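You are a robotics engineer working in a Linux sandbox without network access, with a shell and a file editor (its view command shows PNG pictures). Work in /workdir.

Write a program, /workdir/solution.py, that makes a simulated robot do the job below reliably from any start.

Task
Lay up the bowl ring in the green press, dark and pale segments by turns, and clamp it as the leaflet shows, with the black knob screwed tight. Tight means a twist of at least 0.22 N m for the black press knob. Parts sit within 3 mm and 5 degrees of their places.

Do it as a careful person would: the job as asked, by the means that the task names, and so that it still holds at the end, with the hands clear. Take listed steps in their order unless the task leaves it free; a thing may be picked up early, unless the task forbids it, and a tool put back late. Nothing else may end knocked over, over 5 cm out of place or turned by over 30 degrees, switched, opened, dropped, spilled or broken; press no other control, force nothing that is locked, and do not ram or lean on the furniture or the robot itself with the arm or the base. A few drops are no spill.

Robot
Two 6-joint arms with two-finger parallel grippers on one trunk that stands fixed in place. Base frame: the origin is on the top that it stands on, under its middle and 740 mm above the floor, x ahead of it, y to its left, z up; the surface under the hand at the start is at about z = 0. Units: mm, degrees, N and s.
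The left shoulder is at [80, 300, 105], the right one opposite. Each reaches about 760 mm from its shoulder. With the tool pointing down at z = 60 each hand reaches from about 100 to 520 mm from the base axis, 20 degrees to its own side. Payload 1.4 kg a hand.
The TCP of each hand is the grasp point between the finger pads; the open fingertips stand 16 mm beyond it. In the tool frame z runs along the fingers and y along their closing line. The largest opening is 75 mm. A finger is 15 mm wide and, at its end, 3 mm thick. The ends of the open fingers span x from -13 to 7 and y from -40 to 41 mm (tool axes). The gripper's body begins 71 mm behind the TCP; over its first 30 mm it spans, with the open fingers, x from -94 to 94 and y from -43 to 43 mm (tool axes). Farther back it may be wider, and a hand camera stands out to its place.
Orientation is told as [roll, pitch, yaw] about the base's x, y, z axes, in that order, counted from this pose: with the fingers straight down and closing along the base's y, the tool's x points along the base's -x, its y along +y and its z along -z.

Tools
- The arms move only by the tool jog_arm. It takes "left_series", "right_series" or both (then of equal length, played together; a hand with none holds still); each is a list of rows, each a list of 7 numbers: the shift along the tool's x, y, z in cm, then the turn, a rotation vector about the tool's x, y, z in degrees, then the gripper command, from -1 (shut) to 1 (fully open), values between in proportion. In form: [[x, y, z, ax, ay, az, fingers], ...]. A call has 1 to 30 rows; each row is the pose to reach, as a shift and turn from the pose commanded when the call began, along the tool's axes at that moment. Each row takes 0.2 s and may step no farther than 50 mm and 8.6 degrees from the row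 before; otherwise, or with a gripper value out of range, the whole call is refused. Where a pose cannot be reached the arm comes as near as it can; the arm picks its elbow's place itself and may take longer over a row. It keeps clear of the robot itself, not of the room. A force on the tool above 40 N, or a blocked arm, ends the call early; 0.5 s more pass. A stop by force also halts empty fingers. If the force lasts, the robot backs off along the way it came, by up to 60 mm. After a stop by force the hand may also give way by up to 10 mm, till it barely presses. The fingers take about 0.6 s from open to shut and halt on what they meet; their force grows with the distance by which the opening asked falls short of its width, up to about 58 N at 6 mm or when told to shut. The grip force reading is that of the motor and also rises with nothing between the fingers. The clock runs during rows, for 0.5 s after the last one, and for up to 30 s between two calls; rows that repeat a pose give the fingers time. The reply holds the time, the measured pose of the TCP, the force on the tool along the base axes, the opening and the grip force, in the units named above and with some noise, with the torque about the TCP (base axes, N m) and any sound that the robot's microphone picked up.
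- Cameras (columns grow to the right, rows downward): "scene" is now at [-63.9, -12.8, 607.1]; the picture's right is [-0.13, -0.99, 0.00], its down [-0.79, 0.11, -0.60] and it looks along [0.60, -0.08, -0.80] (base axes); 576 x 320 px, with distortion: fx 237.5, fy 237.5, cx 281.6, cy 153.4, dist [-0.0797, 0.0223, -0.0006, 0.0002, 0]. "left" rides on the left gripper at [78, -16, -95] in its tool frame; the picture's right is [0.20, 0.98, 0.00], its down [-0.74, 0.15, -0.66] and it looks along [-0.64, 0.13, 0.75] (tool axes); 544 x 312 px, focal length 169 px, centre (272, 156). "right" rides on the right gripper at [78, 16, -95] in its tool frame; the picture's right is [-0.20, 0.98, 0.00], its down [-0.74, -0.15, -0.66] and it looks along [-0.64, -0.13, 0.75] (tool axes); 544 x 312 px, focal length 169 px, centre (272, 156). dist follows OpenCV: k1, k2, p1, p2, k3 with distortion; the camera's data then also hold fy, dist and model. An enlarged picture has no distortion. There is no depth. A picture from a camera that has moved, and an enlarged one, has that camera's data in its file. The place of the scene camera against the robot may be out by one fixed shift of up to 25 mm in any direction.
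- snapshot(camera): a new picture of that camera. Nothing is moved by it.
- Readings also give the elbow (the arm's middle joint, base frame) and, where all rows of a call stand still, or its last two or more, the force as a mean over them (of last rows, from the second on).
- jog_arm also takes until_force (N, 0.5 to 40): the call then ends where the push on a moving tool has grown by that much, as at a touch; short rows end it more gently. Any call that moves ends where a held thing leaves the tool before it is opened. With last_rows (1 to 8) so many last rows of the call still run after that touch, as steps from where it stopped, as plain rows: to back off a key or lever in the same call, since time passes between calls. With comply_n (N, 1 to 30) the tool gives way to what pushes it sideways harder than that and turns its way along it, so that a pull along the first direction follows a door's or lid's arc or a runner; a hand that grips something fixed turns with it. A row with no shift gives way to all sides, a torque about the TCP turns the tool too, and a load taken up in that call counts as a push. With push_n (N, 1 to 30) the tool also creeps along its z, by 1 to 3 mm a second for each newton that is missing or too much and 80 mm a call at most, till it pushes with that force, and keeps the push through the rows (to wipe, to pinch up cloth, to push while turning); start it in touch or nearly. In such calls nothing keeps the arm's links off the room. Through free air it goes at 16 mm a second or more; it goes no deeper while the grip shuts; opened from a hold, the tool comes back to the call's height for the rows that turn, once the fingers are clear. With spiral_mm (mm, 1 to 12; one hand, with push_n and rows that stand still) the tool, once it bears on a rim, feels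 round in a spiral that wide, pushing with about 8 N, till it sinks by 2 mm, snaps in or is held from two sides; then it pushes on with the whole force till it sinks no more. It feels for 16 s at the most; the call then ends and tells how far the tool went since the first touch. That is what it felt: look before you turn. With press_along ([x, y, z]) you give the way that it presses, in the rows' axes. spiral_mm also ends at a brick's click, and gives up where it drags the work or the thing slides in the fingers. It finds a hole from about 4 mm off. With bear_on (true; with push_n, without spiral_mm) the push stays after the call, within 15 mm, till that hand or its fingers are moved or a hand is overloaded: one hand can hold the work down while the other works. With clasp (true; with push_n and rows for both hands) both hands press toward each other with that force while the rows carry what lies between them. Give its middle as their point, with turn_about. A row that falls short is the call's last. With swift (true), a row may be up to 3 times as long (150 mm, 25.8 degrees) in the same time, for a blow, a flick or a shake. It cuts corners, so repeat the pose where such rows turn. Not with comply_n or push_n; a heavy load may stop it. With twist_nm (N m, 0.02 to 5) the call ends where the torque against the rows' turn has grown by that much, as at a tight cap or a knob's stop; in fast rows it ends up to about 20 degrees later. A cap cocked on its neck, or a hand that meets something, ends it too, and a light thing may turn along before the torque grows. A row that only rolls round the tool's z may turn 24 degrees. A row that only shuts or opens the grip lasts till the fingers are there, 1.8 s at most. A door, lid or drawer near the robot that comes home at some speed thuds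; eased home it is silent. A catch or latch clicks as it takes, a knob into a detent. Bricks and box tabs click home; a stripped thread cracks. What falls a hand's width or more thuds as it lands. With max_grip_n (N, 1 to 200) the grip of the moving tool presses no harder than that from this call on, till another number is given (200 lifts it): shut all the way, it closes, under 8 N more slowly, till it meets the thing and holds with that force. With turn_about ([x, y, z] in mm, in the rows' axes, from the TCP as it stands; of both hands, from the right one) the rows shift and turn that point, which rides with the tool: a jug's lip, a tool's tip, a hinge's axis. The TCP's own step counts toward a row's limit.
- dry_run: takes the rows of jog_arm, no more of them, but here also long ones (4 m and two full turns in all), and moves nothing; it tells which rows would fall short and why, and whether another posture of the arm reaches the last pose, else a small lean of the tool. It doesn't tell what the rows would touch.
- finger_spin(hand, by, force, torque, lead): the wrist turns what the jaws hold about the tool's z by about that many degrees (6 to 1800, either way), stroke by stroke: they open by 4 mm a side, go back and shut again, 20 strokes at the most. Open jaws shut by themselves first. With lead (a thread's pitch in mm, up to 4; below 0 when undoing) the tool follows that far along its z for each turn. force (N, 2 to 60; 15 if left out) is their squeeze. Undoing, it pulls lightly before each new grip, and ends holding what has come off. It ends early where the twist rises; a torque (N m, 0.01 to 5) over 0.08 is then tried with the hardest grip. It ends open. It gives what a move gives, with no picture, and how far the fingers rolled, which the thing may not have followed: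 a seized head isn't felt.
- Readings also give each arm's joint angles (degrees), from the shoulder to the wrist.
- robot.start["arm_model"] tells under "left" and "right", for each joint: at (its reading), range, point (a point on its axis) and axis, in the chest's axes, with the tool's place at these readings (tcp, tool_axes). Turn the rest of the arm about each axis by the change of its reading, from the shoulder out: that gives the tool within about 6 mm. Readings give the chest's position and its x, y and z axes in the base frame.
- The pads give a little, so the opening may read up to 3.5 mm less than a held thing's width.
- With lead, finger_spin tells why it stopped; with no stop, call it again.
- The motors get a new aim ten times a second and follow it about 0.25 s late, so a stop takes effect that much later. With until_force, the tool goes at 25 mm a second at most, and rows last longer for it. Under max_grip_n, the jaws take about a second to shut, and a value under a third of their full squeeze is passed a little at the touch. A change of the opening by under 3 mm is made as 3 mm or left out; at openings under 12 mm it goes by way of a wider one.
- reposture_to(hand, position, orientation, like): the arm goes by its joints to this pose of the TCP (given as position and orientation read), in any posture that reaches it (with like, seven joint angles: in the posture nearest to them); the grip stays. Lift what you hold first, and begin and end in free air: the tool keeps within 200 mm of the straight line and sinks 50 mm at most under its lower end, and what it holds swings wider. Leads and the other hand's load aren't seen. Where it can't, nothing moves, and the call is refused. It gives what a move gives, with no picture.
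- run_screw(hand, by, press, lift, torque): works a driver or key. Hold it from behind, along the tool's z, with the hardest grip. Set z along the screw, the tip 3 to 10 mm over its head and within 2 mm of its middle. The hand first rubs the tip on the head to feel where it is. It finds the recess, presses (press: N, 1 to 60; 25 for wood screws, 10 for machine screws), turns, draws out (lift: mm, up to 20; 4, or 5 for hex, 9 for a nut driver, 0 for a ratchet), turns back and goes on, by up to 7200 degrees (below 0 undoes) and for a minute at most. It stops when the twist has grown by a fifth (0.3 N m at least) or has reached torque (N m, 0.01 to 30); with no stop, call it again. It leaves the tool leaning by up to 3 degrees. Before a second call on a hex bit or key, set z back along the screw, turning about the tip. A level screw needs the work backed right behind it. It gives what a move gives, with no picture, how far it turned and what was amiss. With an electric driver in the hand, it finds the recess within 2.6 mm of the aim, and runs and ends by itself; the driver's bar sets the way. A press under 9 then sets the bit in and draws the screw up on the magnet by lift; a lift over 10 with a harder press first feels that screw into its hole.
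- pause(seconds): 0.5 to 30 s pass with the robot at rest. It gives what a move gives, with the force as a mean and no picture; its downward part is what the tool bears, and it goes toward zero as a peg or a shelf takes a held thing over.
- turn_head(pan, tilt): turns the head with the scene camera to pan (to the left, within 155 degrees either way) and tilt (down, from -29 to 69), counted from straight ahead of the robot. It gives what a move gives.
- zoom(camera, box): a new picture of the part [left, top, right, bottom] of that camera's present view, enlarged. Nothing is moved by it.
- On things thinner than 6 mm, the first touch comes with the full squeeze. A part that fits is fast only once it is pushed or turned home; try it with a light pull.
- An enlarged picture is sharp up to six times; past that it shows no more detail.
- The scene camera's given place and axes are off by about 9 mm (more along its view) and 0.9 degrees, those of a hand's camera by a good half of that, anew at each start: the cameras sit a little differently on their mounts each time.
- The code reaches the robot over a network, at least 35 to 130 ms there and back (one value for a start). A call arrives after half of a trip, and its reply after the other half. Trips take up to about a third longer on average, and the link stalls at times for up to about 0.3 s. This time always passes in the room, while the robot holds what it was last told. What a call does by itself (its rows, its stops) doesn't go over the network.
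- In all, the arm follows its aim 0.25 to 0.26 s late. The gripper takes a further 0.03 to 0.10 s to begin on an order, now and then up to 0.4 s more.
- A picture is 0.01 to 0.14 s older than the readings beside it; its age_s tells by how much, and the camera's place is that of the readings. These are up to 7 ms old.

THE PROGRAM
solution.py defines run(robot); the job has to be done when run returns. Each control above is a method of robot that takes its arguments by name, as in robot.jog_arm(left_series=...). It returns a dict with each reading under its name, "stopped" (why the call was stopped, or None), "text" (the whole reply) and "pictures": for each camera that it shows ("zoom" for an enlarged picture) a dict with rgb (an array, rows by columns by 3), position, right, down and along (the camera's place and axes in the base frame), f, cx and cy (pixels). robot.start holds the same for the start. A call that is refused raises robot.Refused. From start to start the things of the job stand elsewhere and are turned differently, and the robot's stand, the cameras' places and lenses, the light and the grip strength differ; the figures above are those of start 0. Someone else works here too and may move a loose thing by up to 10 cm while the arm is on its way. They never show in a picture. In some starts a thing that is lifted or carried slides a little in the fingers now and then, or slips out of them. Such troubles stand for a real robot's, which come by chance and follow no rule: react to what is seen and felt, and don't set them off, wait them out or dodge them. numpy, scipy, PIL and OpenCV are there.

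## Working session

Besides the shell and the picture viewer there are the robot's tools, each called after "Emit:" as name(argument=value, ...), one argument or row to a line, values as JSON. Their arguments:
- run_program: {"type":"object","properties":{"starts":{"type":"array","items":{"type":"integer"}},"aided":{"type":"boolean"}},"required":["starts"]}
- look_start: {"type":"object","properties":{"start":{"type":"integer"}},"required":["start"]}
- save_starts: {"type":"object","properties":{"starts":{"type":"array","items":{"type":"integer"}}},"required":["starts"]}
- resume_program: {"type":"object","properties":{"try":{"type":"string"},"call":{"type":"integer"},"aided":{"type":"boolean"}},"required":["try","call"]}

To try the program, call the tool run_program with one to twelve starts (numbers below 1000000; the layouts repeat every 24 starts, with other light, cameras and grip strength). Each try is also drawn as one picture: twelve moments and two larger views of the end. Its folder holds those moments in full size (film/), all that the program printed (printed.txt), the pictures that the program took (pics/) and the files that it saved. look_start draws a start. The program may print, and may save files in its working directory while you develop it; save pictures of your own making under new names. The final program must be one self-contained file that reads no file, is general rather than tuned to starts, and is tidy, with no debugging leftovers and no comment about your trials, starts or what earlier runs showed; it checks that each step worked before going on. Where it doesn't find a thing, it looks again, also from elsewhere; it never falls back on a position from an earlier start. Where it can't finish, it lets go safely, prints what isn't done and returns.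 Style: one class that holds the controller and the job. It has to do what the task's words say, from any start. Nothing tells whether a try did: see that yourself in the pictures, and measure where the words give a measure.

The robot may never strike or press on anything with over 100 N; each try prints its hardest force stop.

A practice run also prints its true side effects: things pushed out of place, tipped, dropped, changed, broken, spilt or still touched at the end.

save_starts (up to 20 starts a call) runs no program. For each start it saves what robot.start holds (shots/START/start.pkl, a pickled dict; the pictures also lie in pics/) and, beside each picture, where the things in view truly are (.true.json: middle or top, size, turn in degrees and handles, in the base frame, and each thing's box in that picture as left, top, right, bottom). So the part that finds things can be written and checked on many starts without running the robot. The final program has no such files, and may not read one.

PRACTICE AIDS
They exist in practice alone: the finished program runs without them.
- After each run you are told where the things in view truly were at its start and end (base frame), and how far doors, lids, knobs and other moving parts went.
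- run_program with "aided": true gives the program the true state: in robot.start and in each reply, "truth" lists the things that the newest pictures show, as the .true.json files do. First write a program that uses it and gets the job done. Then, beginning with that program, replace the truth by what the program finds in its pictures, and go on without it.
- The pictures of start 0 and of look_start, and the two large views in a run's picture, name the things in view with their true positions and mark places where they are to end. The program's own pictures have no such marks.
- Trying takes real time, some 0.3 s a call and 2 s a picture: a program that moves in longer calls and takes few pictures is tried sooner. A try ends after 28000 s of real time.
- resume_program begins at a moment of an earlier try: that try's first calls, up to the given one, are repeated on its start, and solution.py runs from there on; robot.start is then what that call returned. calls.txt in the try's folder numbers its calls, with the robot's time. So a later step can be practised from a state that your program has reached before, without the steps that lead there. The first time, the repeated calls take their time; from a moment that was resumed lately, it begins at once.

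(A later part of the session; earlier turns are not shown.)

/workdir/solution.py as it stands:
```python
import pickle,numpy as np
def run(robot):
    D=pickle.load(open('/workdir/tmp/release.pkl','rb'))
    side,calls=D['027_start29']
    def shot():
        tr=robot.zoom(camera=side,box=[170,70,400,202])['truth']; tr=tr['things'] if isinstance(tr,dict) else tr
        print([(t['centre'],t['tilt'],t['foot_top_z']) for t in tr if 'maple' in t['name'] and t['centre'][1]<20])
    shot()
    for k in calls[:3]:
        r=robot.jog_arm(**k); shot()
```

```bash
cd /workdir && cp dev/final_030.py solution.py && ls && ls src && wc -l src/*.py dev/final.py dev/final_030.py
```

```text
dev
mk.sh
mont.py
pics
runs
shots
solution.py
src
start0
tmp
tools_view.py
10_geo.py
20_solids.py
30_vision.py
40_grips.py
50_class.py
60_plan.py
70_job.py
   144 src/10_geo.py
   129 src/20_solids.py
   291 src/30_vision.py
    77 src/40_grips.py
   543 src/50_class.py
   186 src/60_plan.py
   486 src/70_job.py
  1833 dev/final.py
  1807 dev/final_030.py
  5496 total
```

```bash
cd /workdir && cat src/10_geo.py src/20_solids.py src/40_grips.py src/60_plan.py
```

```text
"""Lay up a ten-segment bowl ring in its press and clamp it with plate, collar and knob.

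Units are mm, degrees, N and s. A pose is a 4 x 4 matrix. The world frame is the base frame as the
scene camera sees it, levelled on the work board; each arm is calibrated against it on the press.
"""
from contextlib import suppress
from itertools import islice, product
from types import SimpleNamespace as Record

import cv2
import numpy as np
from numpy.linalg import inv, norm, solve
from scipy.spatial import ConvexHull
from scipy.spatial.transform import Rotation

# ---------------------------------------------------------------------------------- rigid motions

X, Y, Z = np.eye(3)
DOWN = np.diag([-1.0, 1.0, -1.0])  # the tool's axes at roll = pitch = yaw = 0


def pose(axes=np.eye(3), at=(0, 0, 0)):
    axes, at = np.asarray(axes), np.asarray(at)
    T = np.zeros(np.broadcast_shapes(axes.shape[:-2], at.shape[:-1]) + (4, 4))
    T[..., :3, :3], T[..., :3, 3], T[..., 3, 3] = axes, at, 1
    return T


def turn(vector):
    return pose(Rotation.from_rotvec(vector, degrees=True).as_matrix())


def shift(vector):
    return pose(at=vector)


def turn_vector(T):
    return Rotation.from_matrix(T[..., :3, :3]).as_rotvec(degrees=True)


def moved(T, points):
    return points @ np.swapaxes(T[..., :3, :3], -1, -2) + T[..., None, :3, 3]


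def difference(A, B):
    """The shift and the turn, both along the world's axes, that lead from pose B to pose A."""
    return np.concatenate([A[..., :3, 3] - B[..., :3, 3], turn_vector(A @ inv(B))], -1)


def nudged(T, step):
    """Pose T after a shift and a turn about its own origin, as `difference` gives them."""
    return pose(turn(step[..., 3:])[..., :3, :3] @ T[..., :3, :3], T[..., :3, 3] + step[..., :3])


def tilt(direction):
    """The angle between a direction and the vertical."""
    return np.degrees(np.arccos(np.clip(direction[..., 2], -1, 1)))


def unit(vector):
    return vector / (norm(vector, axis=-1, keepdims=True) + 1e-12)


def ramp(value, zero, one):
    return np.clip((value - zero) / (one - zero), 0, 1)


# --------------------------------------------------------------------------------- arm kinematics

SHOULDER = {'left': np.array([60, 300, 105.1]), 'right': np.array([60, -300, 105.1])}
UPPER_ARM, FOREARM, WRIST_LINK, FOREARM_BEND = 264.0, 252.25, 74.0, np.radians(13.76)
WRIST = np.array([-44, 0, -166.3])  # where the last two axes meet, in the tool frame
JOINT_RANGE = np.array([[-88, 88], [-60, 110], [34, 170], [-86, 86.5], [10, 170], [-116, 116]])
MAST_RADIUS, SHOULDER_RADIUS = 60.0, 70.0  # how far a hand keeps from the head's mast and the other shoulder


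def mirrored(side, joints):
    """The left arm's joint angles are counted here as on the right arm; this converts either way."""
    return joints * [-1, 1, 1, 1, -1, -1] + [0, 0, 0, 0, 180, 0] if side == 'left' else joints


def forward(side, joints):
    """The tool's pose at the given joint angles."""
    a, b, c, d, e, f = np.radians(np.moveaxis(joints, -1, 0))[..., None]
    out, across = np.cos(a) * X + np.sin(a) * Y, np.cos(a) * Y - np.sin(a) * X
    upper, fore, link = (np.sin(t) * out + np.cos(t) * Z for t in (b, b + c - FOREARM_BEND, b + c + d))
    z = np.cos(e) * across + np.sin(e) * link
    x = np.cross(across, link)
    x = np.cos(f) * x + np.sin(f) * np.cross(z, x)
    axes = np.stack([x, np.cross(z, x), z], -1)
    wrist = SHOULDER[side] + 20 * out + UPPER_ARM * upper + FOREARM * fore + WRIST_LINK * link
    return pose(axes, wrist - axes @ WRIST)


def inverse(side, T):
    """The joint angles that give a pose of the tool, whether or not they lie within their ranges."""
    def dot(u, v):
        return (u * v).sum(-1, keepdims=True)

    x, z = T[..., :3, 0], T[..., :3, 2]
    wrist = T[..., :3, 3] + T[..., :3, :3] @ WRIST - SHOULDER[side]
    a = np.arctan2(wrist[..., 1:2], wrist[..., :1])
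    out, across = np.cos(a) * X + np.sin(a) * Y, np.cos(a) * Y - np.sin(a) * X
    pitch = np.arctan2(dot(z, out), z[..., 2:]) % (2 * np.pi)
    link = np.sin(pitch) * out + np.cos(pitch) * Z
    x0 = np.cross(across, link)
    reach, height = dot(wrist - WRIST_LINK * link, out) - 20, (wrist - WRIST_LINK * link)[..., 2:]
    cosine = (reach ** 2 + height ** 2 - UPPER_ARM ** 2 - FOREARM ** 2) / (2 * UPPER_ARM * FOREARM)
    c = np.arccos(np.clip(cosine, -1, 1))
    b = np.arctan2(reach, height) - np.arctan2(FOREARM * np.sin(c), UPPER_ARM + FOREARM * cosine)
    c = c + FOREARM_BEND
    e = np.arccos(np.clip(dot(z, across), -1, 1))
    f = np.arctan2(dot(x, np.cross(z, x0)), dot(x, x0))
    return np.degrees(np.concatenate([a, b, c, pitch - b - c, e, f], -1))


def folded(swing):
    """The joint angles that hold the hand high and near, at an angle of the first joint."""
    return np.array([swing, -12, 78, 80, 90, 0])


def fold_room(joints):
    """How much further the elbow can fold before the hand meets the arm."""
    return 149 + 6 * ramp(abs(joints[..., 5]), 40, 85) - joints[..., 2] - 0.3 * joints[..., 3]


def leeway(joints):
    """How far the joint nearest to the end of its range is from it; negative if out of reach."""
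    return np.minimum(np.minimum(joints - JOINT_RANGE[:, 0], JOINT_RANGE[:, 1] - joints).min(-1), fold_room(joints))


def in_range(joints, beyond=0.0):
    """The nearest joint angles that lie no more than so far beyond their ranges."""
    joints = np.clip(joints, JOINT_RANGE[:, 0] - beyond, JOINT_RANGE[:, 1] + beyond)
    joints[..., 2] += np.minimum(fold_room(joints) + beyond, 0)
    return joints


def jacobian(function, at, step=0.01):
    """How the pose(s) that a function returns change with each of its parameters."""
    here = function(at)
    return np.stack([difference(function(at + d), here) / step for d in np.eye(at.shape[-1]) * step], -1)


# ------------------------------------------------------------------------------------ the things

BOARD_SIZE, BOARD_TOP = np.array([340, 700]), 14.0
PRESS_RADIUS, PRESS_FLOOR, RIM_HEIGHT, STEP_HEIGHT = 92.0, 27.5, 5.0, 3.0
STUD_RADIUS, THREAD_TOP, STUD_TOP, THREAD_PITCH = 4.0, 91.5, 100.0, 1.25
RING_RADIUS = 64.0  # from the stud to the middle of a seated segment
HOLE_RADIUS, HUB_RADIUS = 4.2, 17.0


def polygon(radius, count, phase=0.0):
    angles = np.radians(phase + np.arange(count) * 360 / count)
    return radius * np.c_[np.cos(angles), np.sin(angles)]


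def prism(outline, bottom, top):
    return np.vstack([np.c_[outline, np.full(len(outline), z)] for z in (bottom, top)])


def cylinder(radius, bottom, top, chamfer=0.0, count=24):
    rings = [prism(polygon(radius, count), bottom + chamfer, top - chamfer)]
    return np.vstack(rings + [prism(polygon(radius - chamfer, count), bottom, top)] * bool(chamfer))


def make_solid(pieces, gap, holes=(), keep=None):
    """A solid made of convex pieces, with points along its edges and the faces that meet there.

    `holes` are (height, way it faces) of the mouths of its bore; `keep` selects among the edges.
    """
    hulls, edges = [], []
    for number, corners in enumerate(pieces):
        hull = ConvexHull(corners)
        hulls.append(np.unique(hull.equations.round(5), axis=0))
        normals = hull.equations[:, :3]
        for face, k in np.ndindex(hull.neighbors.shape):
            other = hull.neighbors[face, k]
            if other > face and normals[face] @ normals[other] < 0.9999:
                a, b = corners[np.delete(hull.simplices[face], k)]
                count = max(1, round(norm(b - a) / gap))
                edges += [[*(a + (b - a) * (i + 0.5) / count), *unit(b - a), *normals[face], *normals[other], number]
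                          for i in range(count)]
    for height, way in holes:
        edges += [[*(HOLE_RADIUS * out), height, -out[1], out[0], 0, 0, 0, way, 0, 0, way, -1]
                  for out in polygon(1, 32)]
    points, along, face_a, face_b, piece = np.split(np.array(edges), [3, 6, 9, 12], axis=1)
    piece = piece[:, 0]
    use = np.ones(len(points), bool) if keep is None else keep(points, along)
    for number, planes in enumerate(hulls):
        use &= (piece == number) | (piece < 0) | (outside(planes, points - 0.4 * unit(face_a + face_b)) > -0.1)
    sharp = ((face_a * face_b).sum(1) < 0.9) | (piece < 0)
    return Record(pieces=pieces, hulls=hulls, points=points[use], along=along[use], face_a=face_a[use],
                  face_b=face_b[use], piece=piece[use], sharp=sharp[use], radius=norm(points, axis=1).max())


def outside(planes, points):
    """How far points lie outside a convex piece (a lower bound; negative inside)."""
    return (points @ planes[:, :3].T + planes[:, 3]).max(-1)


def lowest(solid, T):
    return min(moved(T, piece)[..., 2].min() for piece in solid.pieces)


def make_press(contents=()):
    """The press, with the convex pieces that lie in it. Only its edges round the stud are used."""
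    def decagon(apothem):
        return polygon(apothem / np.cos(np.radians(18)), 10, 18)

    def distinct(points, along):
        radius = norm(points[:, :2], axis=1)
        round_the_stud = abs((unit(points[:, :2]) * along[:, :2]).sum(1)) < 0.5
        return (radius < 10) | round_the_stud & (abs(along[:, 2]) < 0.5) & (points[:, 2] > BOARD_TOP + 1)

    inner, outer = decagon(75.7), decagon(83.0)
    rim = [prism([inner[i - 1], inner[i], outer[i], outer[i - 1]], PRESS_FLOOR, PRESS_FLOOR + RIM_HEIGHT)
           for i in range(10)]
    return make_solid([cylinder(PRESS_RADIUS, BOARD_TOP, PRESS_FLOOR, count=40),
                       prism(decagon(52.3), PRESS_FLOOR, PRESS_FLOOR + STEP_HEIGHT),
                       cylinder(STUD_RADIUS, PRESS_FLOOR + STEP_HEIGHT, THREAD_TOP),
                       cylinder(STUD_RADIUS - 1, THREAD_TOP, STUD_TOP), *rim, *contents], 4, keep=distinct)


def leanings(tilts, count):
    """Level, and each of the tilts toward so many sides."""
    return [np.eye(4)] + [turn(angle * np.r_[way, 0]) for angle in tilts for way in polygon(1, count)]


def spins(span, step):
    return [turn(angle * Z) for angle in np.arange(0, span, step)]


BOARD = make_solid([prism(BOARD_SIZE / 2 * [[1, 1], [-1, 1], [-1, -1], [1, -1]], 0, BOARD_TOP)], 8,
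                   keep=lambda points, along: points[:, 2] > BOARD_TOP - 0.1)
PRESS = make_press()
PRESS_BASE = make_solid(PRESS.pieces[:1], 4)

# A segment's x points out of the ring and its y along it. `rests` are the ways a part can lie on
# a level top, `guesses` the attitudes that a picture is searched for.
SEGMENT = make_solid([prism([[10.9, -24], [10.9, 24], [-10.9, 16.95], [-10.9, -16.95]], -10.9, 10.9)], 2)
SEGMENT.rests = [np.eye(4), turn(90 * Y), turn(-90 * Y), turn(90 * X) @ turn(-18 * Z)]
SEGMENT.guesses = np.array([lean @ spin @ rest for lean in leanings([27], 6) for rest in SEGMENT.rests[:3]
                            for spin in spins(360 if rest[2, 2] > 0.5 else 180, 15)]
                           + [spin @ SEGMENT.rests[3] for spin in spins(360, 15)])
COLLAR = make_solid([cylinder(13, -5, 5, 0.7)], 2, holes=[(5, 1), (-5, -1)])
COLLAR.guesses = np.array(leanings([22, 45, 67, 90], 16))
KNOB = make_solid([cylinder(16.5, -3, 11, 1.2), cylinder(11, -11, -3, 0.5)]
                  + [cylinder(6.5, -3, 11, 1.5, 18) + np.r_[at, 0] for at in polygon(15.5, 6)], 3,
                  holes=[(11, 1), (-11, -1)])
KNOB.guesses = np.array([lean @ spin for lean in leanings([20], 8) + [turn(180 * X)] for spin in spins(60, 15)]
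                        + [heading @ turn(angle * X) @ spin for angle in (38, 55, 72, 90, 115)
                           for heading in spins(360, 15) for spin in spins(60, 30)])
PLATE = make_solid([cylinder(78, -12, -4), cylinder(HUB_RADIUS, -4, 12, 0.8, 32)], 3, holes=[(12, 1)])
PLATE.guesses = np.array(leanings([14, 28, 40], 12))
SOLIDS = {'dark': SEGMENT, 'pale': SEGMENT, 'plate': PLATE, 'collar': COLLAR, 'knob': KNOB}
OPAQUE = SOLIDS | {'plate': make_solid(PLATE.pieces[1:], 3)}  # what of each part hides other things
NAMES = {'dark': 'dark segment', 'pale': 'pale segment', 'plate': 'clear plate', 'collar': 'brass collar',
         'knob': 'black knob'}

# A finger in the tool frame, with its pad at y = 0: (z, x from, x to, thickness) from the tip back.
FINGER_SECTIONS = np.array([[16, -5.5, 6.5, 2], [-20, -37, 6.5, 6], [-37, -58, 7, 12], [-48, -94, 7.5, 18],
                            [-66, -95, 8, 23]])
FINGER = make_solid([np.array([[x, y, z] for z, x0, x1, thick in FINGER_SECTIONS[i:i + 2]
                               for x in (x0, x1) for y in (0, thick)]) for i in range(4)], 4)


def finger_poses(opening):
    """The two fingers in the tool frame; the second is the mirror image of the first."""
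    return [mirror @ shift(opening / 2 * Y) for mirror in (np.eye(4), np.diag([1.0, -1, 1, 1]))]


# ------------------------------------------------------------------------------------------ grips

TIP = 16.0  # from the TCP to the fingertips
GRIPPER = prism([[-99, -48], [15, -48], [15, 48], [-99, 48]], -200, -68)
CAMERA = prism([[15, -130], [15, -112], [84, -90], [103, -108], [86, -128]], 0, 36)[:, [0, 2, 1]]  # with its stalk
BODY = {side: make_solid([GRIPPER, CAMERA * [1, way, 1]], 14) for side, way in (('left', -1), ('right', 1))}


def pinches(kind, T):
    """The lines along which a part can be pinched, in its own frame.

    Each is (direction, a point on it, width, the spots of the pad on which that point may lie as
    (x, depth behind the fingertip) with the best first, whether the part can go to its place so).
    """
    if SOLIDS[kind] is SEGMENT:
        ends = [(Y, 4 * X, 48.4, [(-1, 2), (-1, -1)], False)] if T[2, 0] > 0.7 else []  # else it slips out
        return [(X, 0 * X, 22, [(-4, 0), (-4, -2.5)], True),
                (Z, 0 * X, 22, [(-4, 1), (-4, -2), (-4, -4)], False)] + ends
    if kind == 'knob':
        return ([(np.r_[way, 0], 4 * Z, 39.9, [(-4, 12), (-4, 9), (-4, 6)], True) for way in polygon(1, 6, 30)[:3]]
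                + [(np.r_[way, 0], 4 * Z, 44, [(-2, 9), (-2, 6)], False) for way in polygon(1, 6)[:3]])
    level = unit(np.cross(T[2, :3], Z) + 1e-6 * X)
    diameters = [turn(angle * Z)[:3, :3] @ level for angle in range(0, 180, 15)]
    if kind == 'plate':
        return [(way, 4 * Z, 2 * HUB_RADIUS, [(-1, 5), (-1, 2), (-1, 0)], True) for way in diameters]
    if abs(T[2, 2]) > 0.8:
        return [(way, 0 * X, 26, [(0, 3), (0, 1), (0, -1)], True) for way in diameters]
    return ([(way, 0 * X, 26, [(-1, 6), (-1, 3), (3, 5)], False) for way in diameters]
            + [(Z, 0 * X, 10, [(-2, 3), (-2, 0), (-2, -3), (-2, -6)], False)])


def grips(kind, T):
    """Arrays of ways to take a part at pose T: `tool` as the fingers shut, `held` the part's pose in
    the tool once they have turned it square to the pads, `width`, `final` and `cost`."""
    found = []
    pitch, roll = (a.ravel() for a in np.meshgrid(np.arange(-49, 36, 3.5), [0, -10, 10, -20, 20, -30, 30]))
    for direction, point, width, spots, final in pinches(kind, T):
        across = T[:3, :3] @ direction
        if abs(across[2]) > 0.72:
            continue
        down = unit(across[2] * across - Z)
        askew = 0 if kind == 'plate' else 20 if width > 10 else 30  # how far the pads may turn the part
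        use = np.flatnonzero(abs(roll) <= askew)
        for y in (across, -across):
            square = pose(np.c_[np.cross(y, down), y, down], moved(T, point[None])[0]) @ turn(pitch[:, None] * Y)
            for rank, (x, depth) in enumerate(spots):
                back = shift([-x, 0, depth - TIP])
                tool = square @ turn(roll[:, None] * X) @ back
                cost = (tilt(-tool[:, :3, 2]) / 30) ** 2 + (roll / max(8, askew - 14)) ** 2 + 0.3 * rank
                found += [(tool[use], inv(square[use] @ back) @ T, np.full(len(use), width),
                           np.full(len(use), final), cost[use])]
    return Record(**dict(zip(('tool', 'held', 'width', 'final', 'cost'), map(np.concatenate, zip(*found)))))


def resting_attitudes(kind, T):
    """The attitudes in which a part may be set down: (attitude, cost, the lean from which it
    still falls into it). The one with its top up is free of cost."""
    if SOLIDS[kind] is SEGMENT:
        return [(np.eye(4), 0, 27), (turn(180 * X), 10, 27), (turn(90 * Y), 20, 25), (turn(-90 * Y), 20, 25)]
    if kind == 'collar':
        return [(np.eye(4), 0, 48), (turn(180 * X), 0, 48)]
    if kind == 'knob':
        return [(np.eye(4), 0, 24)] + [(turn(90 * X) @ spin, 20, 20) for spin in spins(360, 60)]
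    return [(np.eye(4), 0, 0)]


def distance_to(things, points):
    """The least distance from some points to any of the (solid, pose), up to 40 mm."""
    least = 40.0
    for solid, T in things:
        near = points[norm(points - T[:3, 3], axis=1) < solid.radius + least]
        if len(near):
            local = moved(inv(T), near)
            least = min(least, *(outside(planes, local).min() for planes in solid.hulls))
    return least


    # --------------------------------------------------------------------------------- planning

    @staticmethod
    def _strain(joints):
        """A cost for postures near the end of a joint's range, stretched or swung far round; infinite out of range."""
        room = leeway(joints)
        excess = np.maximum(0, [(7 - room) / 4, (52 - joints[..., 2]) / 7, (abs(joints[..., 0]) - 58) / 7])
        return np.where(room > 0.5, (excess ** 2).sum(0), np.inf)

    def _pick_costs(self, ways, joints):
        """What each grip costs at its joint angles. One like an earlier try is dearer."""
        costs = ways.cost + self._strain(joints)
        for tool, likeness in self.tried:
            costs = costs + 5 * np.exp(-((difference(ways.tool, tool) / likeness) ** 2).sum(1))
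        return costs

    def _pick_check(self, arm, ways):
        """A function that tells for a grip's number how wide to open, and what its tightness costs."""
        known = {}

        def check(i):
            if i not in known:
                known[i] = None, np.inf
                for gap, cost in ((18, 0), (10, 1.5)):
                    room = min(self._room(arm, ways.tool[i] @ shift(-back * Z), ways.width[i] + gap)
                               for back in (0, 12))
                    cost += max(0, 3 - room) / 2 + 8 * max(0, 1 - room)
                    if room > -1.5 and cost < known[i][1]:
                        known[i] = ways.width[i] + gap, cost
                    if room > 1:
                        break
            return known[i]

        return check

    @staticmethod
    def _cheapest(costs, extra_cost):
        """The index and cost of the best choice, where a further cost is dear to work out."""
        best, patience = (None, np.inf), 400
        for flat in np.argsort(costs, axis=None)[:8000]:
            index = np.unravel_index(flat, costs.shape)
            patience -= best[0] is not None
            if not (patience and costs[index] < best[1] - 0.2):
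                break
            cost = costs[index] + extra_cost(*index)
            best = (index, cost) if cost < best[1] else best
        return best

    def _tools_at(self, kind, place, held):
        """The tool's poses that have a held part at its place: one for each way the part fits there."""
        ways = [np.eye(4), turn(180 * X)] if SOLIDS[kind] is SEGMENT else spins(360, 15)
        tools = np.array([place @ way @ inv(held) for way in ways])
        if kind == 'collar':
            tools = np.where(tools[..., 2:3, 2:3] > 0, place @ turn(180 * X) @ inv(place) @ tools, tools)
        return tools

    def _place_costs(self, arm, kind, tools):
        """What it costs to reach the tool's poses at a place, and the way there from above."""
        rise = 12 if SOLIDS[kind] is SEGMENT else STUD_TOP + 12 - self._stack_height()
        costs = sum(self._strain(self._joints_for(arm, shift(up * Z) @ tools)) for up in (0, rise))
        return costs + (tilt(-tools[..., :3, 2]) / (8 if kind == 'knob' else 25)) ** 2

    def _plan_direct(self, arm, part, places):
        """The best grip in which an arm can take a part straight to one of the places, or None."""
        ways = grips(part.kind, part.T)
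        pick_joints = self._joints_for(arm, ways.tool)
        pick_costs = self._pick_costs(ways, pick_joints)
        use = np.flatnonzero(ways.final & np.isfinite(pick_costs))
        places = [place for place in places
                  if all(norm((other.T - place)[:2, 3]) > 30 for other in self.loose if other is not part)]
        if not len(use) or not places:
            return None
        tools = np.array([self._tools_at(part.kind, place, ways.held[use]) for place in places])
        wrist = self._joints_for(arm, tools)[..., 5] - pick_joints[use, 5]
        here = abs(pick_joints[use] - arm.joints).max(1) * (not arm.parked)
        costs = pick_costs[use] + self._place_costs(arm, part.kind, tools) + (abs(wrist) + here) / 250
        check = self._pick_check(arm, ways)

        def tightness(place, way, i):
            cost = check(use[i])[1]
            room = self._room(arm, tools[place, way, i], ways.width[use[i]] + 6, ignore=part) if cost < np.inf else 0
            return cost + (max(0, 3 - room) if room > 1 else np.inf)

        index, cost = self._cheapest(costs, tightness)
        if index is None:
            return None
        i = use[index[2]]
        return Record(arm=arm, part=part, tool=ways.tool[i], held=ways.held[i], width=ways.width[i],
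                      opening=check(i)[0], place=places[index[0]], cost=cost)

    def _free_spots(self, part):
        """Some well spread points on the board where a part can be set down, handy for the main arm."""
        radius = SOLIDS[part.kind].radius
        x, y = (np.arange(-half, half, 15) for half in BOARD_SIZE / 2 - radius - 12)
        points = moved(self.board, np.stack(np.broadcast_arrays(x[:, None], y, BOARD_TOP), -1).reshape(-1, 3))
        others = [(other.T, SOLIDS[other.kind].radius) for other in self.loose if other is not part]
        if part.kind != 'plate' and self.plate_rest is not None:
            others.append((self.plate_rest, 60))
        gap = np.min([norm(points[:, :2] - T[:2, 3], axis=1) - size - radius
                      for T, size in others + [(self.press, PRESS_RADIUS)]], 0)
        reach = norm(points[:, :2] - SHOULDER[self.main.side][:2], axis=1)
        costs = (np.maximum(0, 40 - gap) / 15) ** 2 + (np.maximum(0, abs(reach - 320) - 90) / 40) ** 2 \
            + norm(points - part.T[:3, 3], axis=1) / 400 + np.where(gap < 4, np.inf, 0)
        spots = []
        while len(spots) < 12 and costs.min() < np.inf:
            spots.append((points[costs.argmin()], costs.min()))
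            costs[norm(points - spots[-1][0], axis=1) < 50] = np.inf
        return spots

    def _rest_tools(self, arm, part, held):
        """For each way of holding a part, the poses of the tool that set it down on free spots, with
        their costs and the poses in which the part then comes to rest: arrays by grip and choice."""
        solid, spots = SOLIDS[part.kind], self._free_spots(part)
        attitudes, bonus, limits = map(np.array, zip(*resting_attitudes(part.kind, part.T)))
        tools = attitudes[:, None] @ inv(held)
        slant = tilt(-tools[..., :3, 2])
        lean = np.clip((slant - 20) * 0.7, 0, limits[:, None])  # the part falls the rest of the way
        costs = bonus[:, None] + 1.5 * (lean / (limits[:, None] + 1)) ** 2 + ((slant - lean) / 30) ** 2
        costs[slant - lean > 65] = np.inf
        best = costs.argmin(0), np.arange(len(held))
        costs = costs[best]
        leaning = turn(lean[best][:, None] * unit(np.cross(Z, tools[best][:, :3, 2]))) @ attitudes[best[0]]
        stand, final = (shift(np.outer([-lowest(solid, T) for T in poses], Z)) @ poses
                        for poses in (leaning, attitudes[best[0]]))
        bases = np.array([shift(spot) @ spin for spot, _ in spots for spin in spins(360, 15)]).reshape(-1, 4, 4)
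        tools, final = bases @ (stand @ inv(held))[:, None], bases @ final[:, None]
        costs = costs[:, None] + np.repeat([cost for _, cost in spots], 24) + self._strain(self._joints_for(arm, tools))
        if solid is SEGMENT:  # lying across the main arm's reach, it can be taken either way round
            costs += 4 * (final[..., :2, 1] * unit(final[..., :2, 3] - SHOULDER[self.main.side][:2])).sum(-1) ** 2
        return tools, costs, final

    def _plan_rest(self, arm, part, held, widths, costs, wrists):
        """Among several grips, each with its cost so far and its wrist angle, the best to set a part down
        from: its number, the tool's pose there, the pose in which the part comes to rest, and the cost."""
        tools, rest_costs, final = self._rest_tools(arm, part, held)
        costs = costs[:, None] + rest_costs + abs(self._joints_for(arm, tools)[..., 5] - wrists[:, None]) / 250

        def tightness(i, choice):
            room = self._room(arm, tools[i, choice], widths[i] + 7, ignore=part)
            return max(0, 4 - room) / 2 if room > -2 else np.inf

        index, cost = self._cheapest(costs, tightness)
        return index and (index[0], tools[index], final[index], cost)

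    def _plan_transfer(self, arm, part):
        """The best way for an arm to set a part down upright and handy, or nearer to that, or None."""
        ways = grips(part.kind, part.T)
        pick_joints = self._joints_for(arm, ways.tool)
        pick_costs = self._pick_costs(ways, pick_joints) + abs(pick_joints - arm.joints).max(1) / 100 * (not arm.parked)
        check = self._pick_check(arm, ways)
        possible = (i for i in np.argsort(pick_costs)[:1500] if pick_costs[i] < np.inf and check(i)[0])
        use = np.array(list(islice(possible, 250)), int)
        rest = len(use) and self._plan_rest(arm, part, ways.held[use], ways.width[use],
                                            pick_costs[use] + [check(i)[1] for i in use], pick_joints[use, 5])
        if not rest:
            return None
        i = use[rest[0]]
        return Record(arm=arm, part=part, tool=ways.tool[i], held=ways.held[i], width=ways.width[i],
                      opening=check(i)[0], place=None, cost=rest[3] + 6 + 2 * self.transfers)

    def _plan(self, parts, places, looks):
        """What to do next: take one of the parts to a place or, if none can go there yet, rearrange one.

        The more looks the hand over the parts has had at them, the dearer is a change of hands.
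        """
        plans = [plan for part in parts if (plan := self._plan_direct(self.main, part, places))]
        if not plans or min(plan.cost for plan in plans) > 7 + 2 * self.transfers:
            for part in parts:
                for arm in self.arms:
                    if plan := self._plan_transfer(arm, part):
                        plan.cost += 1.5 * (arm is not self.main) + (0.5 + 2 * looks ** 2) * arm.parked
                        plans.append(plan)
        return min(plans, key=lambda plan: plan.cost, default=None)

    def _stack_height(self):
        """The top of what lies in the press."""
        return PRESS_FLOOR + 22 + sum({'plate': 24, 'collar': 10}.get(part.kind, 0) for part in self.placed)

    def _places(self, kind):
        """The free places for a kind of part. Dark segments take every other side of the decagon."""
        if SOLIDS[kind] is not SEGMENT:
            return [self.press @ shift((self._stack_height() - lowest(SOLIDS[kind], np.eye(4))) * Z)]
        places = [self.press @ turn(36 * side * Z) @ shift([RING_RADIUS, 0, PRESS_FLOOR + 11])
                  for side in range(kind == 'pale', 10, 2)]
        return [place for place in places if all(norm(place[:3, 3] - part.T[:3, 3]) > 15 for part in self.placed)]
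```

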